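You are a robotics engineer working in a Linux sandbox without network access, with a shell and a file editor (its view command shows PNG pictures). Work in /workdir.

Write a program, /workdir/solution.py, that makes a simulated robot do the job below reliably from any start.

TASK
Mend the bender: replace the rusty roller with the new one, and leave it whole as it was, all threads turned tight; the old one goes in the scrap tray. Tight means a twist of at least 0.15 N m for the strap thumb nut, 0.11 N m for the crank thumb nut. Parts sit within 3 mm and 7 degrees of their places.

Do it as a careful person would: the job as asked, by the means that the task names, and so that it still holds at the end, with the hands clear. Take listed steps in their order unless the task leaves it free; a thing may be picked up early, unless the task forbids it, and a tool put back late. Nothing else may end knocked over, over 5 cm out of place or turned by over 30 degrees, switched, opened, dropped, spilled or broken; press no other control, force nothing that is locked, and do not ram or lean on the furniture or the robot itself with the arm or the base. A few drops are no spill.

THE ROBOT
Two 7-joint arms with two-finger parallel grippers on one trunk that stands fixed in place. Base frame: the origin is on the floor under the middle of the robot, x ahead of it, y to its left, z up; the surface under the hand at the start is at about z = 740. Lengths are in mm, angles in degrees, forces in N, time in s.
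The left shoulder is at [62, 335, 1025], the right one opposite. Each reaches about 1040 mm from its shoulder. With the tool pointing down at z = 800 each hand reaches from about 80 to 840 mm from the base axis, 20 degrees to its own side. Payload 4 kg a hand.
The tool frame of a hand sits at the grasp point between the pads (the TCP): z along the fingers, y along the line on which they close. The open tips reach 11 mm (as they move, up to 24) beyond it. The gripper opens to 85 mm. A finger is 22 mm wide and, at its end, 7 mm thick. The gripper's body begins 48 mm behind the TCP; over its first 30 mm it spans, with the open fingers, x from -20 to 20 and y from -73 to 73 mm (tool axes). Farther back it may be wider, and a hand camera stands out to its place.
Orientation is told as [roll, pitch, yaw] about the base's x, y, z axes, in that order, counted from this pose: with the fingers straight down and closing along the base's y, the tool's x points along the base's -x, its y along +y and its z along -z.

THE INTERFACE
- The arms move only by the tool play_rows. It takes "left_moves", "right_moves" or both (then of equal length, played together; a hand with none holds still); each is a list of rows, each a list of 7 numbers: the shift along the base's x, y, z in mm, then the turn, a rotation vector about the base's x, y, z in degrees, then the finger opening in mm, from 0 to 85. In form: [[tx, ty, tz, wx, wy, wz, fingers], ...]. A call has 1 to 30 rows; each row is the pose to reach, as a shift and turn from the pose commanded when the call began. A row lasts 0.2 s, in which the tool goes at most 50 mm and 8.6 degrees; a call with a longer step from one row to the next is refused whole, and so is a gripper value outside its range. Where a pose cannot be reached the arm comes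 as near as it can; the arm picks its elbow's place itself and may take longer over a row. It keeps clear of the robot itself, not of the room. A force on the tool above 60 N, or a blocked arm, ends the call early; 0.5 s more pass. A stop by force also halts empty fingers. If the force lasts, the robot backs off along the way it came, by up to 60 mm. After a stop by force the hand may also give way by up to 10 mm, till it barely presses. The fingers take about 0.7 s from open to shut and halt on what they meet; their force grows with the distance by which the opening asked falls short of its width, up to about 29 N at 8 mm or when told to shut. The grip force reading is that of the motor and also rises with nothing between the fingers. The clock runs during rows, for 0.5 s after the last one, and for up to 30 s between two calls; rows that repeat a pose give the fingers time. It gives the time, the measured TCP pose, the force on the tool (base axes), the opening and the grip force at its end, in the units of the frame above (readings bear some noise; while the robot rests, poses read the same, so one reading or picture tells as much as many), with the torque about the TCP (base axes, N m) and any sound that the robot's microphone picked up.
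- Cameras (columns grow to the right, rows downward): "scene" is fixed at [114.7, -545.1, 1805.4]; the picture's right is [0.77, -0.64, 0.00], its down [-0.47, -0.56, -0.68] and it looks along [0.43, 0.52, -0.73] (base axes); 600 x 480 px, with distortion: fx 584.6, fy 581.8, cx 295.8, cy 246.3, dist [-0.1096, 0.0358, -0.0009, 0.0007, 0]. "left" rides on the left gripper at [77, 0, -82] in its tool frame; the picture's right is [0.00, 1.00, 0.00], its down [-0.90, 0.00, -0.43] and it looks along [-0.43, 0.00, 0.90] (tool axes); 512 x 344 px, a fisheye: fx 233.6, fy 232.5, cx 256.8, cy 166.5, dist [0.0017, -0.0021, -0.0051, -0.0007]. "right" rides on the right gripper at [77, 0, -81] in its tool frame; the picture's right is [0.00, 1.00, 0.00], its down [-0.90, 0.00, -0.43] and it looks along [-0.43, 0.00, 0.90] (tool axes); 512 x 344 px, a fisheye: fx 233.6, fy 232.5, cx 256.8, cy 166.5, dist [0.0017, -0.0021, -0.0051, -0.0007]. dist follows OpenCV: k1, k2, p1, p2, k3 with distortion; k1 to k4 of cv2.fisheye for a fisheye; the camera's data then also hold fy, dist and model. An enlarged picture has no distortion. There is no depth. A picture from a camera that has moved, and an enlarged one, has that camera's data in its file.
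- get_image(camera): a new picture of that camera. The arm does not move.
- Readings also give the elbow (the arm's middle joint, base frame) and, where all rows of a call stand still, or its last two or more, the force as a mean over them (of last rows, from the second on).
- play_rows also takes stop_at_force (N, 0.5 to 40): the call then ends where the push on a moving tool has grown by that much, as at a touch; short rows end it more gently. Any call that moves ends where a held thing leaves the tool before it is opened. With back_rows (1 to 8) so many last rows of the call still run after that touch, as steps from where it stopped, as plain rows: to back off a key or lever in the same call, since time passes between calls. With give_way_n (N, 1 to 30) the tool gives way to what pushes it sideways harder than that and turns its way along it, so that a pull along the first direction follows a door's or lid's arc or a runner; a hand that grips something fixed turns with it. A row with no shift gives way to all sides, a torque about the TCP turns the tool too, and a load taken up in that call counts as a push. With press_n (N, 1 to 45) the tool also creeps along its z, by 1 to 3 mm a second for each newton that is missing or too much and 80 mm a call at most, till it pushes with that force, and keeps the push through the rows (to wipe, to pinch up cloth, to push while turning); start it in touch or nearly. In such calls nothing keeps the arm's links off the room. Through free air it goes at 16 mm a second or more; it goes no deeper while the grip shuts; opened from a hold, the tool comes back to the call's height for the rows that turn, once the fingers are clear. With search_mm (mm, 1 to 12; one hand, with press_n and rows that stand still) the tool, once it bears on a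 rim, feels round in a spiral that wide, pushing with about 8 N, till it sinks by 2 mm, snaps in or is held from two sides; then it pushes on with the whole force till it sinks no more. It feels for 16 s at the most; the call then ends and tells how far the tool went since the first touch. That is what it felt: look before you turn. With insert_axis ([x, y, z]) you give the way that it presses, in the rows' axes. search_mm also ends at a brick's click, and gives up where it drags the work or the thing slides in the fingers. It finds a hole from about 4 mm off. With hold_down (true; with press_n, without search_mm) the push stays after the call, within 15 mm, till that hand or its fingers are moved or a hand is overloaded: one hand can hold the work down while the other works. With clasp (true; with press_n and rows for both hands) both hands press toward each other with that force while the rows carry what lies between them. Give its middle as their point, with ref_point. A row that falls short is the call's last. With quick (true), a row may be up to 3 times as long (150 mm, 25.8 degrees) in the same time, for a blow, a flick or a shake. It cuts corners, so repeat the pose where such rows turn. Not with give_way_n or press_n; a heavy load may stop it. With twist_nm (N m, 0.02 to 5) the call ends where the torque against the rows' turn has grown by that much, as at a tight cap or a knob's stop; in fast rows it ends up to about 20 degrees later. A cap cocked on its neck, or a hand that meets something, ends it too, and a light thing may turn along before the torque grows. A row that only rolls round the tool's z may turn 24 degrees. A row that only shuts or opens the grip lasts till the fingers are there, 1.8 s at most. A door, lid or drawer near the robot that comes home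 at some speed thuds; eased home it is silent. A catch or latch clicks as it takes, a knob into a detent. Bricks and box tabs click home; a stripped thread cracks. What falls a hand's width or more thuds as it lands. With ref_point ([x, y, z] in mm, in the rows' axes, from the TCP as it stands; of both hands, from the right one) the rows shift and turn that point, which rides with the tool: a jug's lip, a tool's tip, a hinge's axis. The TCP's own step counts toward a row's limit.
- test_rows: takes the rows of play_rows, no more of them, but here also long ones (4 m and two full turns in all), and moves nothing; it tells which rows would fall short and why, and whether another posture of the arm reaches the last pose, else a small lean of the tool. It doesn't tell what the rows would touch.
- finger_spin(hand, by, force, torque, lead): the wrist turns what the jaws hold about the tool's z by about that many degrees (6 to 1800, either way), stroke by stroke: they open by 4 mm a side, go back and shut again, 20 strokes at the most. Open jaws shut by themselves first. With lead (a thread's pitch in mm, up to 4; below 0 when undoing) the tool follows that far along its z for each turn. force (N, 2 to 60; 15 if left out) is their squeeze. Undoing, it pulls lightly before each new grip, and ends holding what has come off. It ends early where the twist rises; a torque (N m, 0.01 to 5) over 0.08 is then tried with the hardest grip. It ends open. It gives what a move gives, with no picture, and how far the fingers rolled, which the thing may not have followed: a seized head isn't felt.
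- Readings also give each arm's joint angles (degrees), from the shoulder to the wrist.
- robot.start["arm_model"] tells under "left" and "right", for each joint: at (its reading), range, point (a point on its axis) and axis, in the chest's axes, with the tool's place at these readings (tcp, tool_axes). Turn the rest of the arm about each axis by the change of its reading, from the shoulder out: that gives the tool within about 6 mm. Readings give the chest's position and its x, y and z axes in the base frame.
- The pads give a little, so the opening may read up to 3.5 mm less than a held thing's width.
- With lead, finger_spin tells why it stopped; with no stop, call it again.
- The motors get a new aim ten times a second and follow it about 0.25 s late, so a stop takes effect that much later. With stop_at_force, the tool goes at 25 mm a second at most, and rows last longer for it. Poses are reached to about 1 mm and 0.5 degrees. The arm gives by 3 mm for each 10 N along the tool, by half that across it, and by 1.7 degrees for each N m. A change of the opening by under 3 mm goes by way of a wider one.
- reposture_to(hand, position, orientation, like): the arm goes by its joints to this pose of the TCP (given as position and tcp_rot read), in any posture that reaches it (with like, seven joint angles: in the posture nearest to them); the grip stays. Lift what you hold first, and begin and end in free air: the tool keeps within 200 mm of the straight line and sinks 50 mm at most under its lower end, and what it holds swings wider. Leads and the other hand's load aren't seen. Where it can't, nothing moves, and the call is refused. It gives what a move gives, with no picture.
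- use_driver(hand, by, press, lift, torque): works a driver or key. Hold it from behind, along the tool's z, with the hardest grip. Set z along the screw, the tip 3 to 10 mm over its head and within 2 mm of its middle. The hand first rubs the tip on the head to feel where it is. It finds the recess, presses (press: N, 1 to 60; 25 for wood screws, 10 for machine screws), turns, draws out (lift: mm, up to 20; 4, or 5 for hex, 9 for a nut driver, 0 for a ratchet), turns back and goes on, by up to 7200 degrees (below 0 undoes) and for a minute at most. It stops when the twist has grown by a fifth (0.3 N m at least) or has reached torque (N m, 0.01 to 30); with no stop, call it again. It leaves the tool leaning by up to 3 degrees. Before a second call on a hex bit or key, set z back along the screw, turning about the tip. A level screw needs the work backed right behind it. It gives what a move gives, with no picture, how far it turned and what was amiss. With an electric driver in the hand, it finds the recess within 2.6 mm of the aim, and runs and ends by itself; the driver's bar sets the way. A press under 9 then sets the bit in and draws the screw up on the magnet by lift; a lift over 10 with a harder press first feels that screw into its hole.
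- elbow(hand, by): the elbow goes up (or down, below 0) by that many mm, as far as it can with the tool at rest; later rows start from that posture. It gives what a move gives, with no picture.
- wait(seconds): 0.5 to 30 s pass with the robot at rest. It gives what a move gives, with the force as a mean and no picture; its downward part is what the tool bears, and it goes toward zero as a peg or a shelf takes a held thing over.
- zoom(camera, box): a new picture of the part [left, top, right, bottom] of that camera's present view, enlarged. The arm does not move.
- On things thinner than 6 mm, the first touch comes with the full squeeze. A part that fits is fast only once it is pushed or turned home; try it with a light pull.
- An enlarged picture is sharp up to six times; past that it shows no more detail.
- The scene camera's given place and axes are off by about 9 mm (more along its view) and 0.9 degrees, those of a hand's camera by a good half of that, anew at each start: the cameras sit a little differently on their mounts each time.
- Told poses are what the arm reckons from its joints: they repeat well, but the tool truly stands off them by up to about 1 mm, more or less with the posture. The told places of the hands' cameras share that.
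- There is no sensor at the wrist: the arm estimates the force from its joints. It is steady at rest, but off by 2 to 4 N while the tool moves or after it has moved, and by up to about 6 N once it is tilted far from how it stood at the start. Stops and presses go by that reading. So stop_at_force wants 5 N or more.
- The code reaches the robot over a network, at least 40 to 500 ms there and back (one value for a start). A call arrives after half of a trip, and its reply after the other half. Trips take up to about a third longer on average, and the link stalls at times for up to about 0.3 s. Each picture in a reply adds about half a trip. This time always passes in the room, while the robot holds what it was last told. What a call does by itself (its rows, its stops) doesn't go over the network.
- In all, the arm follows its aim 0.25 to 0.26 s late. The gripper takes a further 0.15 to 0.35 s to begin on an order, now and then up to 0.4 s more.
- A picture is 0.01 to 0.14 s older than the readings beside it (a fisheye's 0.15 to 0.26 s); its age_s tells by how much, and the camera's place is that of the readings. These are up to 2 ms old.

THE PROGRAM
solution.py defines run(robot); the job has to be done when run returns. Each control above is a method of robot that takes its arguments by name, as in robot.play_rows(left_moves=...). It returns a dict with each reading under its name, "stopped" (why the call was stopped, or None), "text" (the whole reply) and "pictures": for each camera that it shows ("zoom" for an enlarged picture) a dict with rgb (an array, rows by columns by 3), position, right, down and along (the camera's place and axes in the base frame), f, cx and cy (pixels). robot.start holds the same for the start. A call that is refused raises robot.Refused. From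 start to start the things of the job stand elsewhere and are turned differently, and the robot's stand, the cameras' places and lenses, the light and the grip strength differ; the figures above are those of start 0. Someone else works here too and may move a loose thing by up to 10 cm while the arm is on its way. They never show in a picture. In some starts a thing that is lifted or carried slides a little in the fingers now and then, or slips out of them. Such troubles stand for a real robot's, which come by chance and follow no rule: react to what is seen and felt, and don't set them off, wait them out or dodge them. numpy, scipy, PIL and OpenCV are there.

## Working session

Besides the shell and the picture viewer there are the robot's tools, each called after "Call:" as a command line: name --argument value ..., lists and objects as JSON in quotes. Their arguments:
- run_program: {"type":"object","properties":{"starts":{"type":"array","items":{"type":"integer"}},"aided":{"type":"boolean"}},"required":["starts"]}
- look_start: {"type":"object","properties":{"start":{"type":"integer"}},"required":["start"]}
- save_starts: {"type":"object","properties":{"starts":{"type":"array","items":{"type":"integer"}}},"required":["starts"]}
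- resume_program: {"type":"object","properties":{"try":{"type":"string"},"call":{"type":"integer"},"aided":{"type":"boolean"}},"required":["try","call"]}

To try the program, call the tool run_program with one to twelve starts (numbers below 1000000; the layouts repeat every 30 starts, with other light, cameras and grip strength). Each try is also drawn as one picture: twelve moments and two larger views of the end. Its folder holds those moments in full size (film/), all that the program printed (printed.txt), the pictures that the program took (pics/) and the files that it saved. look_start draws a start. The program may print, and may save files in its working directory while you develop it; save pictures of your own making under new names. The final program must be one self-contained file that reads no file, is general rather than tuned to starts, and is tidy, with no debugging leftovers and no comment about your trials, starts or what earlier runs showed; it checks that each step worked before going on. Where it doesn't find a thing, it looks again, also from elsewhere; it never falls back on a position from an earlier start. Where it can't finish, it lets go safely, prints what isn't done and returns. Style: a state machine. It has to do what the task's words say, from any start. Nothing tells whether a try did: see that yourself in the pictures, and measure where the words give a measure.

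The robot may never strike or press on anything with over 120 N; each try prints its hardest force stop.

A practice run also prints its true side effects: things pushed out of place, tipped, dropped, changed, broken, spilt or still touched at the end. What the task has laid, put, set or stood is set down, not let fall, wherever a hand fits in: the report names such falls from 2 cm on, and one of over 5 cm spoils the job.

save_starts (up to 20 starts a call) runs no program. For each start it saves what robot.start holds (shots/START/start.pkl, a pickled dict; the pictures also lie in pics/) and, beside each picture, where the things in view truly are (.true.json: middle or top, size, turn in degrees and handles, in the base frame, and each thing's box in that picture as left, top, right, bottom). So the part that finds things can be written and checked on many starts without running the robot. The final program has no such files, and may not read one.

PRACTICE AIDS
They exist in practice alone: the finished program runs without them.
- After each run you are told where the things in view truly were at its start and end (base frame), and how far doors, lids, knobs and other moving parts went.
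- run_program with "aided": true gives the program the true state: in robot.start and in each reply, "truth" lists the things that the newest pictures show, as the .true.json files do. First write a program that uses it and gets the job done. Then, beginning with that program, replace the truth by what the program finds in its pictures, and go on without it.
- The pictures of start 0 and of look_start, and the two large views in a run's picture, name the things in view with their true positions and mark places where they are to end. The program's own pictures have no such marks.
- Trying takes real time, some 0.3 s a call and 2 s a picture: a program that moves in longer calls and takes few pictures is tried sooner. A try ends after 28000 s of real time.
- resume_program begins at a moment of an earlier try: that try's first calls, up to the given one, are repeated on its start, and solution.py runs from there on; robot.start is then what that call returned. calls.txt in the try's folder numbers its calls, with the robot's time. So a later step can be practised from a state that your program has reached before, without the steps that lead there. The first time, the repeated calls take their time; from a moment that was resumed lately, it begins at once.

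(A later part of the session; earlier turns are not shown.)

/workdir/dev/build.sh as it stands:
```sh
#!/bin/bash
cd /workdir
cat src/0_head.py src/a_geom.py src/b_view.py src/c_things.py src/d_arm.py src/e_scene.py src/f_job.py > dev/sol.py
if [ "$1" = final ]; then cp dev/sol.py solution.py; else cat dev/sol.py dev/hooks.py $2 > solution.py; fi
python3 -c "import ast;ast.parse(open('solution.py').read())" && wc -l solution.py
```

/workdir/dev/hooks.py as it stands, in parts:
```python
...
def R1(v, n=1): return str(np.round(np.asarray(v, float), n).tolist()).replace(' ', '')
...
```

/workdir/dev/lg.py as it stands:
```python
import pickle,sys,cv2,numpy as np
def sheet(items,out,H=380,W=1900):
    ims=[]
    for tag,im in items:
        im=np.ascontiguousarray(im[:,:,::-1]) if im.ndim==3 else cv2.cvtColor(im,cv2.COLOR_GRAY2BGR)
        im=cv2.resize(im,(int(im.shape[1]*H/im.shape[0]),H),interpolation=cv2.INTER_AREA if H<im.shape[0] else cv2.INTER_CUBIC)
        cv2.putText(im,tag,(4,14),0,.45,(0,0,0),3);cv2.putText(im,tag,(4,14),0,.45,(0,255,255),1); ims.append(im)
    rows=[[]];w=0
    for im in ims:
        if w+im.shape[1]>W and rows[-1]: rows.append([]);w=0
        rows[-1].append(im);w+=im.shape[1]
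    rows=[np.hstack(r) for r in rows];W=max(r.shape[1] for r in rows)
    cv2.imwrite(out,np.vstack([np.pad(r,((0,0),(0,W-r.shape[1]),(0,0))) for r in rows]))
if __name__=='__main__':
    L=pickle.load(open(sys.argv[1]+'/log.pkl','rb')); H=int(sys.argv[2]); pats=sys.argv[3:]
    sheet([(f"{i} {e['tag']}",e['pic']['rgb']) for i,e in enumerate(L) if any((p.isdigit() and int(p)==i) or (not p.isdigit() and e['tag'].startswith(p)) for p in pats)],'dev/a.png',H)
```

Call:
run_program --starts '[0,2,3,6,7,11,13,15,18,21,26,28]' --aided true

```text
start 0: the program ran to its end; ended at 1156 s after 488 calls; force stops 0; side effects: none; picture: runs/016_start0/film.png
truly, at the start (base frame, mm): guide roller middle [563.0, 190.0, 780.0], turned -90.0 degrees; guide roller middle [563.0, 130.0, 780.0], turned -90.0 degrees; new roller middle [698.0, 292.0, 766.0], turned 3.0 degrees; top strap middle [596.0, 160.0, 798.0], turned -90.0 degrees; bender crank middle [566.0, 160.0, 843.0], turned 180.0 degrees; strap thumb nut middle [596.0, 218.0, 809.0], turned -90.0 degrees; strap thumb nut middle [596.0, 102.0, 809.0], turned -90.0 degrees; crank thumb nut middle [596.0, 160.0, 846.0], turned -90.0 degrees; rusty roller middle [596.0, 160.0, 798.0], turned -90.0 degrees; tray top [610.0, -60.0, 744.0], turned -123.0 degrees; scrap tray middle [610.0, -60.0, 755.0], turned -123.0 degrees; leaflet middle [860.0, 287.0, 873.0], turned -95.0 degrees
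truly, at the end (base frame, mm): guide roller middle [563.0, 190.0, 780.0], turned -90.0 degrees; guide roller middle [563.0, 130.0, 780.0], turned -90.0 degrees; new roller middle [596.0, 160.0, 798.0], turned -76.0 degrees; top strap middle [596.0, 159.0, 798.0], turned -90.0 degrees; bender crank middle [566.0, 160.0, 844.0], turned -180.0 degrees; strap thumb nut middle [596.0, 218.0, 809.0], turned -59.0 degrees; strap thumb nut middle [596.0, 102.0, 809.0], turned -75.0 degrees; crank thumb nut middle [596.0, 160.0, 846.0], turned -24.0 degrees; rusty roller middle [610.0, -60.0, 770.0], turned -109.0 degrees; tray top [610.0, -60.0, 744.0], turned -123.0 degrees; leaflet middle [860.0, 287.0, 873.0], turned -95.0 degrees; scrap tray middle [610.0, -60.0, 755.0], turned -123.0 degrees
END t 1155.7 calls 488 mishaps 0 elbow (448.9, 'c104') cpu 24

start 2: the program ran to its end; ended at 1223 s after 491 calls; force stops 0; side effects: none; picture: runs/016_start2/film.png
truly, at the start (base frame, mm): guide roller middle [563.0, 140.0, 780.0], turned -90.0 degrees; guide roller middle [563.0, 80.0, 780.0], turned -90.0 degrees; new roller middle [721.0, 333.0, 766.0], turned -163.0 degrees; top strap middle [596.0, 110.0, 798.0], turned -90.0 degrees; bender crank middle [566.0, 110.0, 843.0], turned 180.0 degrees; strap thumb nut middle [596.0, 168.0, 809.0], turned -90.0 degrees; strap thumb nut middle [596.0, 52.0, 809.0], turned -90.0 degrees; crank thumb nut middle [596.0, 110.0, 846.0], turned -90.0 degrees; rusty roller middle [596.0, 110.0, 798.0], turned -90.0 degrees; tray top [634.0, -142.0, 744.0], turned -79.0 degrees
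truly, at the end (base frame, mm): guide roller middle [563.0, 140.0, 780.0], turned -90.0 degrees; guide roller middle [563.0, 80.0, 780.0], turned -90.0 degrees; new roller middle [596.0, 110.0, 798.0], turned 115.0 degrees; top strap middle [596.0, 111.0, 798.0], turned -90.0 degrees; bender crank middle [566.0, 110.0, 844.0], turned 180.0 degrees; strap thumb nut middle [596.0, 168.0, 809.0], turned -53.0 degrees; strap thumb nut middle [596.0, 52.0, 809.0], turned -39.0 degrees; crank thumb nut middle [596.0, 110.0, 846.0], turned -14.0 degrees; rusty roller middle [636.0, -142.0, 770.0], turned -108.0 degrees; tray top [634.0, -142.0, 744.0], turned -79.0 degrees; leaflet middle [891.0, 80.0, 873.0], turned -86.0 degrees; scrap tray middle [634.0, -142.0, 755.0], turned -79.0 degrees
END t 1222.4 calls 491 mishaps 0 elbow (415.8, 'c353') cpu 24

start 3: the program ran to its end; ended at 1132 s after 529 calls; force stops 0; side effects: none; picture: runs/016_start3/film.png
truly, at the start (base frame, mm): guide roller middle [513.0, 190.0, 780.0], turned -90.0 degrees; guide roller middle [513.0, 130.0, 780.0], turned -90.0 degrees; new roller middle [407.0, 132.0, 766.0], turned 27.0 degrees; top strap middle [546.0, 160.0, 798.0], turned -90.0 degrees; bender crank middle [516.0, 160.0, 843.0], turned 180.0 degrees; strap thumb nut middle [546.0, 218.0, 809.0], turned -90.0 degrees; strap thumb nut middle [546.0, 102.0, 809.0], turned -90.0 degrees; crank thumb nut middle [546.0, 160.0, 846.0], turned -90.0 degrees; rusty roller middle [546.0, 160.0, 798.0], turned -90.0 degrees; tray top [643.0, -79.0, 744.0], turned -93.0 degrees; scrap tray middle [643.0, -79.0, 755.0], turned -93.0 degrees; ukulele neck block middle [688.0, -240.0, 766.0], turned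 -90.0 degrees
truly, at the end (base frame, mm): guide roller middle [513.0, 190.0, 780.0], turned -90.0 degrees; guide roller middle [513.0, 130.0, 780.0], turned -90.0 degrees; new roller middle [546.0, 161.0, 798.0], turned 50.0 degrees; top strap middle [547.0, 161.0, 798.0], turned -90.0 degrees; bender crank middle [516.0, 159.0, 844.0], turned -179.0 degrees; strap thumb nut middle [546.0, 218.0, 809.0], turned -56.0 degrees; strap thumb nut middle [546.0, 102.0, 809.0], turned -33.0 degrees; crank thumb nut middle [546.0, 160.0, 846.0], turned -12.0 degrees; rusty roller middle [644.0, -79.0, 770.0], turned -133.0 degrees; tray top [643.0, -79.0, 744.0], turned -93.0 degrees; scrap tray middle [643.0, -79.0, 755.0], turned -93.0 degrees; leaflet middle [876.0, 234.0, 873.0], turned -73.0 degrees
END t 1132.2 calls 529 mishaps 1 elbow (466.0, 'c393') cpu 28

start 6: the program ran to its end; ended at 1035 s after 482 calls; force stops 0; side effects: none; picture: runs/016_start6/film.png
truly, at the start (base frame, mm): guide roller middle [564.0, 140.0, 780.0], turned -90.0 degrees; guide roller middle [564.0, 80.0, 780.0], turned -90.0 degrees; new roller middle [642.0, 265.0, 766.0], turned 95.0 degrees; top strap middle [596.0, 110.0, 798.0], turned -90.0 degrees; bender crank middle [566.0, 110.0, 843.0], turned 180.0 degrees; strap thumb nut middle [596.0, 168.0, 809.0], turned -90.0 degrees; strap thumb nut middle [596.0, 52.0, 809.0], turned -90.0 degrees; crank thumb nut middle [596.0, 110.0, 846.0], turned -90.0 degrees; rusty roller middle [596.0, 110.0, 798.0], turned -90.0 degrees; tray top [654.0, -130.0, 744.0], turned -107.0 degrees; scrap tray middle [654.0, -130.0, 755.0], turned -107.0 degrees; leaflet middle [841.0, 227.0, 873.0],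 turned -101.0 degrees
truly, at the end (base frame, mm): guide roller middle [564.0, 140.0, 780.0], turned -90.0 degrees; guide roller middle [564.0, 80.0, 780.0], turned -90.0 degrees; new roller middle [596.0, 110.0, 798.0], turned 28.0 degrees; top strap middle [597.0, 110.0, 798.0], turned -90.0 degrees; bender crank middle [566.0, 110.0, 843.0], turned -180.0 degrees; strap thumb nut middle [596.0, 168.0, 809.0], turned -42.0 degrees; strap thumb nut middle [596.0, 52.0, 809.0], turned -39.0 degrees; crank thumb nut middle [596.0, 110.0, 846.0], turned -16.0 degrees; rusty roller middle [654.0, -129.0, 770.0], turned -104.0 degrees; tray top [654.0, -130.0, 744.0], turned -107.0 degrees; leaflet middle [841.0, 227.0, 873.0], turned -101.0 degrees; scrap tray middle [654.0, -130.0, 755.0], turned -107.0 degrees
END t 1034.6 calls 482 mishaps 0 elbow (410.2, 'c349') cpu 25

start 7: the program ran to its end; ended at 936 s after 399 calls; force stops 0; side effects: none; picture: runs/016_start7/film.png
truly, at the start (base frame, mm): guide roller middle [564.0, 190.0, 780.0], turned -90.0 degrees; guide roller middle [564.0, 130.0, 780.0], turned -90.0 degrees; new roller middle [618.0, 424.0, 766.0], turned 56.0 degrees; top strap middle [596.0, 160.0, 798.0], turned -90.0 degrees; bender crank middle [566.0, 160.0, 843.0], turned 180.0 degrees; strap thumb nut middle [596.0, 218.0, 809.0], turned -90.0 degrees; strap thumb nut middle [596.0, 102.0, 809.0], turned -90.0 degrees; crank thumb nut middle [596.0, 160.0, 846.0], turned -90.0 degrees; rusty roller middle [596.0, 160.0, 798.0], turned -90.0 degrees; tray top [680.0, -84.0, 744.0], turned -80.0 degrees; scrap tray middle [680.0, -84.0, 755.0], turned -80.0 degrees
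truly, at the end (base frame, mm): guide roller middle [564.0, 190.0, 780.0], turned -90.0 degrees; guide roller middle [564.0, 130.0, 780.0], turned -90.0 degrees; new roller middle [618.0, 424.0, 766.0], turned 56.0 degrees; top strap middle [596.0, 160.0, 798.0], turned -90.0 degrees; bender crank middle [448.0, 150.0, 759.0], turned -120.0 degrees; strap thumb nut middle [480.0, 25.0, 747.0], turned 76.0 degrees; strap thumb nut middle [467.0, 247.0, 747.0], turned -10.0 degrees; crank thumb nut middle [539.0, -22.0, 747.0], turned 74.0 degrees; rusty roller middle [596.0, 160.0, 798.0], turned -93.0 degrees; tray top [680.0, -84.0, 744.0], turned -80.0 degrees; scrap tray middle [680.0, -84.0, 755.0], turned -80.0 degrees; leaflet middle [965.0, 146.0, 873.0], turned -69.0 degrees
Not done: rusty roller, new roller, top strap, right strap thumb nut, left strap thumb nut, crank, crank thumb nut.
END t 936.0 calls 399 mishaps 11 elbow (450.1, 'c236') cpu 14

start 11: the program ran to its end; ended at 1088 s after 495 calls; force stops 0; side effects: none; picture: runs/016_start11/film.png
truly, at the start (base frame, mm): guide roller middle [614.0, 140.0, 780.0], turned -90.0 degrees; guide roller middle [614.0, 80.0, 780.0], turned -90.0 degrees; new roller middle [797.0, 86.0, 766.0], turned -113.0 degrees; top strap middle [646.0, 110.0, 798.0], turned -90.0 degrees; bender crank middle [616.0, 110.0, 843.0], turned 180.0 degrees; strap thumb nut middle [646.0, 168.0, 809.0], turned -90.0 degrees; strap thumb nut middle [646.0, 52.0, 809.0], turned -90.0 degrees; crank thumb nut middle [646.0, 110.0, 846.0], turned -90.0 degrees; rusty roller middle [646.0, 110.0, 798.0], turned -90.0 degrees; tray top [725.0, -78.0, 744.0], turned -88.0 degrees; scrap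 tray middle [725.0, -78.0, 755.0], turned -88.0 degrees
truly, at the end (base frame, mm): guide roller middle [614.0, 140.0, 780.0], turned -90.0 degrees; guide roller middle [614.0, 80.0, 780.0], turned -90.0 degrees; new roller middle [646.0, 110.0, 798.0], turned -119.0 degrees; top strap middle [646.0, 109.0, 798.0], turned -90.0 degrees; bender crank middle [616.0, 110.0, 844.0], turned 179.0 degrees; strap thumb nut middle [646.0, 168.0, 809.0], turned -44.0 degrees; strap thumb nut middle [646.0, 52.0, 809.0], turned -45.0 degrees; crank thumb nut middle [646.0, 110.0, 846.0], turned -15.0 degrees; rusty roller middle [713.0, -72.0, 770.0], turned -100.0 degrees; tray top [725.0, -78.0, 744.0], turned -88.0 degrees; scrap tray middle [725.0, -78.0, 755.0], turned -88.0 degrees
END t 1087.9 calls 495 mishaps 1 elbow (393.0, 'c96') cpu 28

start 13: the program ran to its end; ended at 1040 s after 510 calls; force stops 0; side effects: none; picture: runs/016_start13/film.png
truly, at the start (base frame, mm): guide roller middle [514.0, 140.0, 780.0], turned -90.0 degrees; guide roller middle [514.0, 80.0, 780.0], turned -90.0 degrees; new roller middle [644.0, 44.0, 766.0], turned -77.0 degrees; top strap middle [546.0, 110.0, 798.0], turned -90.0 degrees; bender crank middle [516.0, 110.0, 843.0], turned 180.0 degrees; strap thumb nut middle [546.0, 168.0, 809.0], turned -90.0 degrees; strap thumb nut middle [546.0, 52.0, 809.0], turned -90.0 degrees; crank thumb nut middle [546.0, 110.0, 846.0], turned -90.0 degrees; rusty roller middle [546.0, 110.0, 798.0], turned -90.0 degrees; tray top [651.0, -108.0, 744.0], turned -89.0 degrees; scrap tray middle [651.0, -108.0, 755.0], turned -89.0 degrees
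truly, at the end (base frame, mm): guide roller middle [514.0, 140.0, 780.0], turned -90.0 degrees; guide roller middle [514.0, 80.0, 780.0], turned -90.0 degrees; new roller middle [546.0, 110.0, 798.0], turned -46.0 degrees; top strap middle [546.0, 111.0, 798.0], turned -90.0 degrees; bender crank middle [517.0, 110.0, 844.0], turned -180.0 degrees; strap thumb nut middle [546.0, 168.0, 809.0], turned -46.0 degrees; strap thumb nut middle [546.0, 52.0, 809.0], turned -45.0 degrees; crank thumb nut middle [546.0, 110.0, 846.0], turned -20.0 degrees; rusty roller middle [651.0, -107.0, 770.0], turned -104.0 degrees; tray top [651.0, -108.0, 744.0], turned -89.0 degrees; scrap tray middle [651.0, -108.0, 755.0], turned -89.0 degrees; leaflet middle [885.0, 169.0, 873.0], turned -105.0 degrees
END t 1040.1 calls 510 mishaps 0 elbow (428.9, 'c106') cpu 30

start 15: the program ran to its end; ended at 1084 s after 532 calls; force stops 0; side effects: none; picture: runs/016_start15/film.png
truly, at the start (base frame, mm): guide roller middle [513.0, 140.0, 780.0], turned -90.0 degrees; guide roller middle [513.0, 80.0, 780.0], turned -90.0 degrees; new roller middle [531.0, -77.0, 766.0], turned -145.0 degrees; top strap middle [546.0, 110.0, 798.0], turned -90.0 degrees; bender crank middle [516.0, 110.0, 843.0], turned 180.0 degrees; strap thumb nut middle [546.0, 168.0, 809.0], turned -90.0 degrees; strap thumb nut middle [546.0, 52.0, 809.0], turned -90.0 degrees; crank thumb nut middle [546.0, 110.0, 846.0], turned -90.0 degrees; rusty roller middle [546.0, 110.0, 798.0], turned -90.0 degrees; tray top [640.0, -61.0, 744.0], turned -88.0 degrees; scrap tray middle [640.0, -61.0, 755.0], turned -88.0 degrees; ukulele neck block middle [688.0, -290.0, 766.0],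 turned -90.0 degrees; leaflet middle [839.0, 228.0, 873.0], turned -98.0 degrees
truly, at the end (base frame, mm): guide roller middle [513.0, 140.0, 780.0], turned -90.0 degrees; guide roller middle [513.0, 80.0, 780.0], turned -90.0 degrees; new roller middle [546.0, 110.0, 798.0], turned -171.0 degrees; top strap middle [546.0, 110.0, 798.0], turned -90.0 degrees; bender crank middle [516.0, 111.0, 843.0], turned 178.0 degrees; strap thumb nut middle [546.0, 168.0, 809.0], turned -55.0 degrees; strap thumb nut middle [546.0, 52.0, 809.0], turned 170.0 degrees; crank thumb nut middle [546.0, 110.0, 846.0], turned -22.0 degrees; rusty roller middle [640.0, -61.0, 770.0], turned -132.0 degrees; tray top [640.0, -61.0, 744.0], turned -88.0 degrees; scrap tray middle [640.0, -61.0, 755.0], turned -88.0 degrees; leaflet middle [839.0, 228.0, 873.0], turned -98.0 degrees
END t 1084.1 calls 532 mishaps 4 elbow (430.0, 'c395') cpu 27

start 18: the program ran to its end; ended at 1139 s after 516 calls; force stops 0; side effects: none; picture: runs/016_start18/film.png
truly, at the start (base frame, mm): guide roller middle [613.0, 140.0, 780.0], turned -90.0 degrees; guide roller middle [613.0, 80.0, 780.0], turned -90.0 degrees; new roller middle [716.0, 113.0, 766.0], turned -10.0 degrees; top strap middle [646.0, 110.0, 798.0], turned -90.0 degrees; bender crank middle [616.0, 110.0, 843.0], turned 180.0 degrees; strap thumb nut middle [646.0, 168.0, 809.0], turned -90.0 degrees; strap thumb nut middle [646.0, 52.0, 809.0], turned -90.0 degrees; crank thumb nut middle [646.0, 110.0, 846.0], turned -90.0 degrees; rusty roller middle [646.0, 110.0, 798.0], turned -90.0 degrees; tray top [727.0, -97.0, 744.0], turned -89.0 degrees
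truly, at the end (base frame, mm): guide roller middle [613.0, 140.0, 780.0], turned -90.0 degrees; guide roller middle [613.0, 80.0, 780.0], turned -90.0 degrees; new roller middle [646.0, 111.0, 798.0], turned -90.0 degrees; top strap middle [645.0, 110.0, 798.0], turned -90.0 degrees; bender crank middle [617.0, 109.0, 844.0], turned -179.0 degrees; strap thumb nut middle [646.0, 168.0, 809.0], turned -55.0 degrees; strap thumb nut middle [646.0, 52.0, 809.0], turned -88.0 degrees; crank thumb nut middle [646.0, 110.0, 846.0], turned -10.0 degrees; rusty roller middle [727.0, -100.0, 770.0], turned 79.0 degrees; tray top [727.0, -97.0, 744.0], turned -89.0 degrees; leaflet middle [908.0, 232.0, 873.0], turned -75.0 degrees; scrap tray middle [727.0, -97.0, 755.0], turned -89.0 degrees
END t 1138.2 calls 516 mishaps 1 elbow (391.8, 'c102') cpu 27

start 21: the program ran to its end; ended at 1096 s after 492 calls; force stops 0; side effects: none; picture: runs/016_start21/film.png
truly, at the start (base frame, mm): guide roller middle [614.0, 190.0, 780.0], turned -90.0 degrees; guide roller middle [614.0, 130.0, 780.0], turned -90.0 degrees; new roller middle [563.0, 350.0, 766.0], turned 165.0 degrees; top strap middle [646.0, 160.0, 798.0], turned -90.0 degrees; bender crank middle [616.0, 160.0, 843.0], turned 180.0 degrees; strap thumb nut middle [646.0, 218.0, 809.0], turned -90.0 degrees; strap thumb nut middle [646.0, 102.0, 809.0], turned -90.0 degrees; crank thumb nut middle [646.0, 160.0, 846.0], turned -90.0 degrees; rusty roller middle [646.0, 160.0, 798.0], turned -90.0 degrees; tray top [662.0, -27.0, 744.0], turned -96.0 degrees; scrap tray middle [662.0, -27.0, 755.0], turned -96.0 degrees
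truly, at the end (base frame, mm): guide roller middle [614.0, 190.0, 780.0], turned -90.0 degrees; guide roller middle [614.0, 130.0, 780.0], turned -90.0 degrees; new roller middle [646.0, 161.0, 798.0], turned 143.0 degrees; top strap middle [647.0, 160.0, 798.0], turned -90.0 degrees; bender crank middle [617.0, 159.0, 844.0], turned -179.0 degrees; strap thumb nut middle [646.0, 218.0, 809.0], turned -49.0 degrees; strap thumb nut middle [646.0, 102.0, 809.0], turned -68.0 degrees; crank thumb nut middle [646.0, 160.0, 846.0], turned -20.0 degrees; rusty roller middle [663.0, -26.0, 770.0], turned -99.0 degrees; tray top [663.0, -27.0, 744.0], turned -96.0 degrees; scrap tray middle [663.0, -27.0, 755.0], turned -96.0 degrees; leaflet middle [922.0, 292.0, 873.0], turned -85.0 degrees
END t 1095.5 calls 492 mishaps 0 elbow (425.1, 'c364') cpu 26

start 26: the program ran to its end; ended at 1123 s after 524 calls; force stops 0; side effects: none; picture: runs/016_start26/film.png
truly, at the start (base frame, mm): guide roller middle [513.0, 140.0, 780.0], turned -90.0 degrees; guide roller middle [513.0, 80.0, 780.0], turned -90.0 degrees; new roller middle [446.0, -101.0, 766.0], turned -116.0 degrees; top strap middle [546.0, 110.0, 798.0], turned -90.0 degrees; bender crank middle [516.0, 110.0, 843.0], turned 180.0 degrees; strap thumb nut middle [546.0, 168.0, 809.0], turned -90.0 degrees; strap thumb nut middle [546.0, 52.0, 809.0], turned -90.0 degrees; crank thumb nut middle [546.0, 110.0, 846.0], turned -90.0 degrees; rusty roller middle [546.0, 110.0, 798.0], turned -90.0 degrees; tray top [726.0, -66.0, 744.0], turned -100.0 degrees; leaflet middle [785.0, 228.0, 873.0], turned -89.0 degrees; ukulele neck block middle [688.0, -290.0, 766.0], turned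 -90.0 degrees; scrap tray middle [726.0, -66.0, 755.0], turned -100.0 degrees
truly, at the end (base frame, mm): guide roller middle [513.0, 140.0, 780.0], turned -90.0 degrees; guide roller middle [513.0, 80.0, 780.0], turned -90.0 degrees; new roller middle [546.0, 111.0, 798.0], turned -93.0 degrees; top strap middle [547.0, 110.0, 798.0], turned -90.0 degrees; bender crank middle [516.0, 110.0, 844.0], turned -180.0 degrees; strap thumb nut middle [546.0, 168.0, 809.0], turned -48.0 degrees; strap thumb nut middle [546.0, 52.0, 809.0], turned -73.0 degrees; crank thumb nut middle [546.0, 110.0, 846.0], turned -14.0 degrees; rusty roller middle [714.0, -60.0, 770.0], turned -99.0 degrees; tray top [726.0, -66.0, 744.0], turned -100.0 degrees; leaflet middle [785.0, 228.0, 873.0], turned -89.0 degrees; scrap tray middle [726.0, -66.0, 755.0], turned -100.0 degrees
END t 1123.1 calls 524 mishaps 0 elbow (427.0, 'c374') cpu 33

start 28: the program ran to its end; ended at 1097 s after 478 calls; force stops 0; side effects: none; picture: runs/016_start28/film.png
truly, at the start (base frame, mm): guide roller middle [513.0, 240.0, 780.0], turned -90.0 degrees; guide roller middle [513.0, 180.0, 780.0], turned -90.0 degrees; new roller middle [507.0, 6.0, 766.0], turned -51.0 degrees; top strap middle [546.0, 210.0, 798.0], turned -90.0 degrees; bender crank middle [516.0, 210.0, 843.0], turned 180.0 degrees; strap thumb nut middle [546.0, 268.0, 809.0], turned -90.0 degrees; strap thumb nut middle [546.0, 152.0, 809.0], turned -90.0 degrees; crank thumb nut middle [546.0, 210.0, 846.0], turned -90.0 degrees; rusty roller middle [546.0, 210.0, 798.0], turned -90.0 degrees; tray top [637.0, 5.0, 744.0], turned -101.0 degrees
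truly, at the end (base frame, mm): guide roller middle [513.0, 240.0, 780.0], turned -90.0 degrees; guide roller middle [513.0, 180.0, 780.0], turned -90.0 degrees; new roller middle [546.0, 210.0, 798.0], turned -36.0 degrees; top strap middle [546.0, 209.0, 798.0], turned -90.0 degrees; bender crank middle [516.0, 210.0, 844.0], turned -180.0 degrees; strap thumb nut middle [546.0, 268.0, 809.0], turned -73.0 degrees; strap thumb nut middle [546.0, 152.0, 809.0], turned -52.0 degrees; crank thumb nut middle [546.0, 210.0, 846.0], turned -17.0 degrees; rusty roller middle [638.0, 4.0, 770.0], turned -126.0 degrees; tray top [637.0, 5.0, 744.0], turned -101.0 degrees; scrap tray middle [637.0, 5.0, 755.0], turned -101.0 degrees
END t 1096.9 calls 478 mishaps 0 elbow (501.1, 'c351') cpu 25
```

```bash
cd /workdir; cat > dev/rep.sh <<'EOF'
#!/bin/bash
# rep.sh RUN : short report
for d in $(ls -d /workdir/runs/$1_start* | sort -t t -k4 -n); do
  echo "== ${d##*/}: twist $(grep '^    twist' $d/log.txt | awk '{printf "%s ",$2}') | $(grep -c 'turn_crank' $d/log.txt) turns, $(grep -c spiral $d/log.txt) spirals, $(( $(grep -c '    search' $d/log.txt) - 2 )) searches, slid $(grep 'hand#' $d/log.txt | sed 's/.*slid \[\([^]]*\)\].*/\1/' | awk -F, '{m=sqrt($1*$1+$3*$3); if(m>2||$5*$5>4) printf "%.1f/%.0f° ",m,$5}')"
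  grep 'Mishap\|Trace\|Error' $d/log.txt | uniq -c | cut -c5-120 | head -${2:-6}
done
EOF
chmod +x dev/rep.sh; dev/rep.sh 016; grep -A12 -m1 'take top' runs/016_start7/log.txt | cut -c1-170;  grep -B3 -A7 -m3 'Mishap' runs/016_start7/log.txt | tail -22| cut -c1-170
```

```text
== 016_start0: twist 0.43 0.55 0.67  | 0 turns, 0 spirals, 0 searches, slid 
== 016_start11: twist 0.57 0.56 0.38  | 0 turns, 0 spirals, 1 searches, slid 
  1 Mishap: the crank is not where it was.
== 016_start13: twist 0.35 0.54 0.50  | 0 turns, 0 spirals, 12 searches, slid 0.9/2° 
== 016_start15: twist 0.39 0.50 0.43  | 0 turns, 0 spirals, 1 searches, slid 0.4/2° 
  1 Mishap: the arm was stopped (stopped in row 10 (left hand): the held thing left the tool; the commanded pose is 
  3 Mishap: the right strap thumb nut is not where it was.
== 016_start18: twist 0.51 0.46 0.40  | 0 turns, 0 spirals, 1 searches, slid 
  1 Mishap: the arm was stopped (stopped in row 11 (left hand): the held thing left the tool; the commanded pose is 
== 016_start2: twist 0.38 0.42 0.50  | 0 turns, 1 spirals, 0 searches, slid 2.0/-2° 
== 016_start21: twist 0.55 0.55 0.51  | 0 turns, 2 spirals, 0 searches, slid 2.0/-2° 
== 016_start26: twist 0.35 0.34 0.44  | 0 turns, 1 spirals, 12 searches, slid 
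== 016_start28: twist 0.43 0.55 0.53  | 0 turns, 0 spirals, 0 searches, slid 
== 016_start3: twist 0.41 0.41 0.45  | 0 turns, 2 spirals, 1 searches, slid 2.5/-2° 
  1 Mishap: the new roller does not go on.
== 016_start6: twist 0.49 0.45 0.38  | 0 turns, 0 spirals, 0 searches, slid 
== 016_start7: twist  | 0 turns, 0 spirals, 0 searches, slid 
  2 Mishap: the crank thumb nut does not come off.
  1 Mishap: the right strap thumb nut does not come off.
  1 Mishap: the top strap slipped out of the fingers.
  7 Mishap: the rusty roller is not where it was.
859s c328 take top strap
    see#19 top strap met 0.99 at [597.2,159.5,794.0] yaw 89.8 tilt 0 err [1.2,-0.5,0.1] dyaw -0.2 tilt 0
    see#20 top strap met 0.88 at [596.6,159.6,794.0] yaw 89.5 tilt 0 err [0.6,-0.4,0.1] dyaw -0.5 tilt 0
870s c337 lift top strap
Mishap: the top strap slipped out of the fingers.
874s c338 get_clear top strap
879s c341 survey top strap
887s c345 take rusty roller
    see#22 rusty roller met 0.36 at [584.4,161.2,772.0] yaw -0.3 tilt 0 err [-11.4,1.2,-0.7] tilt 0
Mishap: the rusty roller is not where it was.
888s c347 get_clear rusty roller
890s c349 survey rusty roller
893s c353 take rusty roller
    pull False rise/F 2.2 -1.9
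    pull False rise/F 1.8 -1.5
Mishap: the crank thumb nut does not come off.
382s c142 get_clear crank thumb nut
386s c144 survey crank thumb nut
392s c148 unscrew crank thumb nut
    pull False rise/F 3.0 -0.9
    pull False rise/F 2.9 -2.2
    pull False rise/F 2.8 -1.2
    pull False rise/F 1.8 -1.4
--
    pull False rise/F 2.4 -2.7
    pull False rise/F 2.3 -1.5
    pull False rise/F 1.9 -3.1
Mishap: the right strap thumb nut does not come off.
793s c295 get_clear right strap thumb nut
799s c297 survey right strap thumb nut
804s c301 unscrew right strap thumb nut
    pull False rise/F 1.8 -0.5
    pull False rise/F 3.0 -0.6
    pull True rise/F 3.9 0.8
840s c317 lift right strap thumb nut
```

```bash
cd /workdir; f(){ cat runs/016_start$1/log.txt | cut -c1-${2:-150}; }; f 7 | grep -h 'pull\|unscrew\|lift' | awk '/pull/{printf "%s/%s ",$4,$5; next}{printf "\n%s %s: ",$2,$3}'; echo; echo == 15; f 15 220| grep -B4 -A24 -m1 'held thing' | grep -v 'survey\|get_clear'; echo == 18;  f 18 220| grep -B2 -A10 -m1 'held thing'; echo == 13; f 13 | grep -A1 search | sed -n 7,9p; f 26 | grep -A1 search | sed -n 7,9p; echo == 3; f 3 200 | grep -B9 -m1 Mishap; grep -h -B3 -A1 '    spiral' runs/016_start{2,21,26}/log.txt | grep -v '!' | cut -c1-140
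```

```text
c28 unscrew: 3.0/-0.2 3.0/-0.8 3.2/-0.8 3.2/-1.4 2.5/-1.4 1.8/-0.7 
c80 unscrew: 3.0/-1.8 3.1/-1.1 2.7/-0.9 2.5/0.4 3.2/0.2 3.1/-0.8 2.9/-0.5 2.9/-0.6 2.8/-0.9 3.1/-0.1 2.0/-2.5 1.9/-1.9 2.2/-1.9 1.8/-1.5 
c148 unscrew: 3.0/-0.9 2.9/-2.2 2.8/-1.2 1.8/-1.4 2.1/-0.9 2.6/-0.3 3.3/-0.9 
c180 lift: 
c200 lift: 
c210 unscrew: 2.9/-0.3 4.1/-0.6 
c238 lift: 
c249 unscrew: 2.6/-2.6 2.7/-1.1 2.4/-0.8 2.4/-2.7 2.3/-1.5 1.9/-3.1 
c301 unscrew: 1.8/-0.5 3.0/-0.6 3.9/0.8 
c317 lift: 
c337 lift: 
== 15
    see#36 right strap thumb nut met 0.99 at [410.6,5.3,740.0] yaw 136.5 tilt 0 err [-0.6,-0.5,0.5] tilt 0
    see#37 right strap thumb nut met 0.95 at [410.7,5.2,740.0] yaw 136.5 tilt 0 err [-0.5,-0.7,0.5] tilt 0
540s c256 lift right strap thumb nut
541s c257 put_on right strap thumb nut
      ! 258 play_rows stopped in row 10 (left hand): the held thing left the tool; the commanded pose is now the measured one at [449.7, 18.4, 838.8]
Mishap: the arm was stopped (stopped in row 10 (left hand): the held thing left the tool; the commanded pose is now the measured one).
556s c265 take right strap thumb nut
    see#39 right strap thumb nut met 0.45 at [439.3,2.3,740.0] yaw -158.5 tilt 0 err [-0.8,1.3,0.5] tilt 0
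Mishap: the right strap thumb nut is not where it was.
565s c273 take right strap thumb nut
    see#41 right strap thumb nut met 0.43 at [439.4,2.4,740.0] yaw -158.5 tilt 0 err [-0.7,1.4,0.5] tilt 0
Mishap: the right strap thumb nut is not where it was.
574s c281 take right strap thumb nut
    see#43 right strap thumb nut met 0.48 at [439.3,2.3,740.0] yaw -158.5 tilt 0 err [-0.8,1.3,0.5] tilt 0
Mishap: the right strap thumb nut is not where it was.
    search right strap thumb nut
    see#45 right strap thumb nut met 0.52 at [439.2,2.0,740.0] yaw -158.5 tilt 0 err [-0.9,1.0,0.5] tilt 0
    likely#46 [(0.73, '[440.0,1.0,740.0]', 0), (0.69, '[410.0,200.0,740.0]', 0), (0.56, '[413.0,129.0,740.0]', 0)]
    see#47 right strap thumb nut met 0.97 at [439.2,0.2,740.0] yaw 0.0 tilt 0 err [-0.6,-0.8,0.5] tilt 0
591s c297 take right strap thumb nut
    see#48 right strap thumb nut met 0.99 at [439.0,0.3,740.0] yaw 0.0 tilt 0 err [-0.8,-0.7,0.5] tilt 0
== 18
552s c233 lift top strap
553s c234 put_on top strap
      ! 235 play_rows stopped in row 11 (left hand): the held thing left the tool; the commanded pose is now the measured one at [626.6, 172.1, 873.0]
Mishap: the arm was stopped (stopped in row 11 (left hand): the held thing left the tool; the commanded pose is now the measured one).
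556s c235 get_clear top strap
562s c238 survey top strap
    search top strap
    see#34 top strap met 0.25 at [630.8,163.8,740.0] yaw 42.2 tilt 0 err [78.9,-109.2,0.1] dyaw 21.2 tilt 0
    likely#35 [(0.87, '[552.0,272.0,740.0]', 0), (0.45, '[534.0,264.0,740.0]', 0), (0.39, '[759.0,-105.0,740.0]', 0)]
    see#36 top strap met 1.00 at [551.5,271.8,740.0] yaw 21.2 tilt 0 err [-0.5,-1.2,0.1] dyaw 0.2 tilt 0
578s c250 take top strap
    see#37 top strap met 1.00 at [551.2,272.3,740.0] yaw 21.3 tilt 0 err [-0.8,-0.7,0.1] dyaw 0.3 tilt 0
    see#38 top strap met 0.98 at [551.1,272.3,740.0] yaw 21.4 tilt 0 err [-0.9,-0.7,0.1] dyaw 0.4 tilt 0
== 13
    search scrap tray
    see#11 scrap tray met 0.81 at [652.0,-108.7,740.0] yaw 0.1 tilt 0 err [1.0,-0.7,-0.8] dyaw -0.9 tilt 0
--
    search scrap tray
    see#12 scrap tray met 0.94 at [726.8,-68.2,740.0] yaw 79.9 tilt 0 err [0.8,-2.2,-0.8] dyaw -0.1 tilt 0
--
== 3
    see#29 new roller met 0.94 at [406.8,131.4,740.0] yaw 0.0 tilt 0 err [-0.1,-0.6,-0.7] tilt 0
    see#30 new roller met 0.96 at [406.6,131.5,740.0] yaw 0.0 tilt 0 err [-0.2,-0.5,-0.7] tilt 0
496s c214 lift new roller
497s c215 put_on new roller
    hand#31 new roller ok True slid [-0.4,0.2,2.5,-0.0,-1.7,-0.0] yaw 160 err [0.8,-0.4,1.8] tilt 0
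    push False off [1.1,-0.2,2.6] F [0.0, -0.4, 3.1]
      ! 224 play_rows the left tool went since the first touch: [-1.1, 0.1, 0.0]; stopped in row 2 (left hand): it sank and bears again, or is held from two sides; the commanded pose is now the measur
    spiral [-1.3,0.1,-0.2]
    push False off [-0.3,-0.1,2.3] F [0.6, -1.0, 1.9]
Mishap: the new roller does not go on.
    hand#28 new roller ok True slid [-0.4,0.5,2.0,-0.1,-1.6,-0.0] yaw 158 err [0.1,-0.7,1.7] tilt 0
    push False off [0.7,-1.0,2.2] F [2.7, -0.6, 1.1]
    spiral [1.0,0.4,-0.8]
    push True off [1.2,-0.8,1.1] F [-0.9, -1.4, 0.8]
--
    hand#28 new roller ok True slid [-0.1,0.4,2.0,0.0,-1.7,0.0] yaw 163 err [0.6,-0.4,1.2] tilt 0
    push False off [0.9,-1.0,1.8] F [0.5, -0.4, 7.4]
    spiral [-0.8,0.1,-0.1]
    push True off [0.1,-0.8,1.6] F [1.4, -0.6, -0.2]
--
    hand#33 top strap ok True slid [-1.2,0.2,1.0,0.0,0.2,0.3] yaw -89 err [-0.1,1.0,1.6] dyaw 0.9 tilt 0
    push False off [0.8,-0.5,31.2] F [1.5, 0.8, 0.0]
    spiral [0.0,1.8,-30.2]
    push True off [0.7,1.3,1.0] F [-0.2, 0.2, 0.2]
--
    hand#41 top strap ok True slid [-1.1,0.2,1.0,-0.0,0.1,-0.0] yaw -90 err [0.6,0.0,1.3] dyaw -0.1 tilt 1
    push False off [0.0,0.1,31.0] F [0.5, -0.4, 0.8]
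    spiral [1.0,1.8,-30.1]
    push True off [1.2,1.8,0.9] F [0.9, -0.1, 0.7]
```

```bash
cd /workdir; cat > dev/x1.py <<'EOF'
def run(robot):
    P = builtins.print
    def go(rows, **k): return robot.play_rows(left_moves=rows, **k)
    o = robot.start; P('start', o['left_position'], o['left_tcp_rot'], o['left_grip_width'], o['left_joint angles'], o['left_ft_force'])
    o = go([[0]*6+[40]]); p0 = np.array(o['left_position']); P(p0, o['left_ft_force']); z = 0
    for dz, n in ((6, 1), (0, 1), (0, 3), (-6, 1), (0, 3), (6, 3), (6, 1), (6, 1), (6, 1), (-6, 1), (-6, 1), (-6, 1), (-6, 1), (10, 2), (-10, 2)):
        o = go([[0, 0, dz, 0, 0, 0, 40]] * n); z += dz
        P(dz, n, 'aim', z, R1(np.array(o['left_position']) - p0 - (0, 0, z)), o['left_ft_force'])
EOF
dev/build.sh dev dev/x1.py; sed -n '150,160p' runs/016_start7/calls.txt | tr '\n' ';'
```

```text
1456 solution.py
150 395.7 s play_rows;151 396.4 s play_rows;152 397.2 s play_rows;153 398.6 s play_rows;154 400.4 s play_rows;155 404.8 s play_rows;156 405.6 s play_rows;157 406.4 s play_rows;158 411.4 s play_rows;159 416.0 s play_rows;160 416.8 s play_rows;
```

Call:
resume_program --try "016_start7" --call 38

```text
start 7: the program ran to its end; ended at 95 s after 16 calls; force stops 0; side effects: none; picture: runs/017_start7/film.png
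truly, at the start (base frame, mm): guide roller middle [564.0, 190.0, 780.0], turned -90.0 degrees; guide roller middle [564.0, 130.0, 780.0], turned -90.0 degrees; new roller middle [618.0, 424.0, 766.0], turned 56.0 degrees; top strap middle [596.0, 160.0, 798.0], turned -90.0 degrees; bender crank middle [566.0, 160.0, 843.0], turned 180.0 degrees; strap thumb nut middle [596.0, 218.0, 809.0], turned -90.0 degrees; strap thumb nut middle [596.0, 102.0, 809.0], turned -90.0 degrees; crank thumb nut middle [596.0, 160.0, 846.0], turned -90.0 degrees; rusty roller middle [596.0, 160.0, 798.0], turned -90.0 degrees; tray top [680.0, -84.0, 744.0], turned -80.0 degrees; scrap tray middle [680.0, -84.0, 755.0], turned -80.0 degrees
truly, at the end (base frame, mm): guide roller middle [564.0, 190.0, 780.0], turned -90.0 degrees; guide roller middle [564.0, 130.0, 780.0], turned -90.0 degrees; new roller middle [618.0, 424.0, 766.0], turned 56.0 degrees; top strap middle [596.0, 160.0, 798.0], turned -90.0 degrees; bender crank middle [566.0, 159.0, 843.0], turned -177.0 degrees; strap thumb nut middle [596.0, 218.0, 809.0], turned -90.0 degrees; strap thumb nut middle [596.0, 102.0, 809.0], turned -90.0 degrees; crank thumb nut middle [596.0, 160.0, 848.0], turned 49.0 degrees; rusty roller middle [596.0, 160.0, 798.0], turned -90.0 degrees; tray top [680.0, -84.0, 744.0], turned -80.0 degrees; scrap tray middle [680.0, -84.0, 755.0], turned -80.0 degrees; leaflet middle [965.0, 146.0, 873.0], turned -69.0 degrees; ukulele neck block middle [738.0, -240.0, 766.0], turned -90.0 degrees
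start [597.2, 159.2, 867.0] [-0.1, 0.0, 92.0] 38.0 [-10.0, 58.4, -61.7, 74.5, 50.8, 75.5, 36.8] [1.2, -0.3, -1.2]
[597.3 158.9 866.7] [1.6, -0.6, -1.2]
6 1 aim 6 [-0.2,0.2,-0.7] [0.8, -2.1, 0.8]
0 1 aim 6 [-0.2,0.1,-0.9] [0.3, -1.8, 0.9]
0 3 aim 6 [-0.1,0.1,-0.8] [-1.0, -1.6, 0.4]
-6 1 aim 0 [0.2,-0.1,-0.1] [0.5, -1.6, -0.7]
0 3 aim 0 [0.2,0.1,0.2] [0.3, -1.7, -1.0]
6 3 aim 6 [-0.3,0.1,-0.5] [0.1, -1.3, -0.9]
6 1 aim 12 [-0.2,0.2,0.0] [0.6, -2.6, 0.0]
6 1 aim 18 [-0.2,0.0,0.2] [1.4, -1.1, -0.3]
6 1 aim 24 [-0.5,0.5,-0.8] [-0.1, -1.2, -0.6]
-6 1 aim 18 [-0.1,0.1,0.1] [0.0, -1.3, -0.2]
-6 1 aim 12 [0.0,-0.2,-0.3] [-0.8, -1.5, -0.6]
-6 1 aim 6 [0.2,0.0,-0.6] [-0.6, -2.0, -0.1]
-6 1 aim 0 [0.3,0.0,-0.2] [0.2, -0.5, 0.7]
10 2 aim 10 [-0.4,0.0,-0.1] [-0.2, -1.5, -0.3]
-10 2 aim 0 [0.1,-0.4,0.2] [-0.4, -0.4, 0.1]
```

```bash
cd /workdir; for s in 0 2 3 6 7 11 13 15 18 21 26 28; do echo -n "$s "; grep -h '^    bender' runs/016_start$s/log.txt | tr '\n' ' '; grep -h 'see#.*rusty' runs/016_start$s/log.txt | head -2 | sed 's/.*err \(\[[^]]*\]\).*/\1/' | tr '\n' ' '; echo; done; grep -A8 -m1 'lift top' runs/016_start7/log.txt | cut -c1-200; cd dev;  python3 ov.py 016_start7 380 19 20 -21 22
```

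```text
0     bender [595.6,160.5,740.0] 0.16 mount [-72.1,0.7,77.5] err [-0.2,0.5,-0.5] tilt 0 [-0.2,0.4,-0.7] [-0.0,0.6,-0.7] 
2     bender [595.5,111.0,740.0] 0.67 mount [-75.3,4.3,77.5] err [-0.3,1.0,-0.5] tilt 0 [-0.5,0.8,-0.7] [-0.1,-0.1,-0.7] 
3     bender [545.6,159.6,740.0] 0.39 mount [-80.9,0.3,87.4] err [-0.3,-0.4,-0.5] tilt 0 [-0.6,-0.1,-0.7] [-0.9,-0.3,-0.7] 
6     bender [595.9,110.0,740.0] 0.27 mount [-76.0,-3.6,76.4] err [0.0,0.0,-0.5] tilt 0 [-0.1,0.2,-0.7] [-0.4,0.0,-0.7] 
7     bender [597.6,159.7,740.0] -0.34 mount [-79.9,-1.2,80.0] err [1.8,-0.3,-0.5] tilt 0 [-11.4,1.2,-0.7] [-3.9,9.5,-0.7] 
11     bender [646.2,110.2,740.0] 0.29 mount [-72.8,2.7,71.7] err [0.4,0.2,-0.5] tilt 0 [0.1,-0.1,-0.7] [0.3,-0.2,-0.7] 
13     bender [545.6,110.0,740.0] -0.47 mount [-70.6,-3.4,72.2] err [-0.2,-0.0,-0.5] tilt 0 [-0.4,-0.1,-0.7] [-0.3,0.1,-0.7] 
15     bender [545.4,109.8,740.0] -0.03 mount [-77.8,7.3,76.2] err [-0.4,-0.2,-0.5] tilt 0 [-0.6,-0.5,-0.7] [-0.4,-0.7,-0.7] 
18     bender [645.2,109.0,740.0] -0.11 mount [-77.7,-6.9,81.2] err [-0.7,-1.0,-0.5] tilt 0 [-1.1,-1.4,-0.7] [-0.6,-1.4,-0.7] 
21     bender [646.2,160.0,740.0] 0.72 mount [-81.7,-7.0,88.5] err [0.4,-0.0,-0.5] tilt 0 [0.0,-0.5,-0.7] [-0.1,-0.7,-0.7] 
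26     bender [546.1,109.0,740.0] -0.07 mount [-81.3,-0.2,82.5] err [0.3,-1.0,-0.5] tilt 0 [-0.0,-1.2,-0.7] [1.4,-1.0,-0.7] 
28     bender [546.5,210.2,740.0] 0.01 mount [-76.2,-0.1,82.7] err [0.7,0.2,-0.5] tilt 0 [0.5,0.2,-0.7] [0.7,0.3,-0.7] 
870s c337 lift top strap
Mishap: the top strap slipped out of the fingers.
874s c338 get_clear top strap
879s c341 survey top strap
887s c345 take rusty roller
    see#22 rusty roller met 0.36 at [584.4,161.2,772.0] yaw -0.3 tilt 0 err [-11.4,1.2,-0.7] tilt 0
Mishap: the rusty roller is not where it was.
888s c347 get_clear rusty roller
890s c349 survey rusty roller
```

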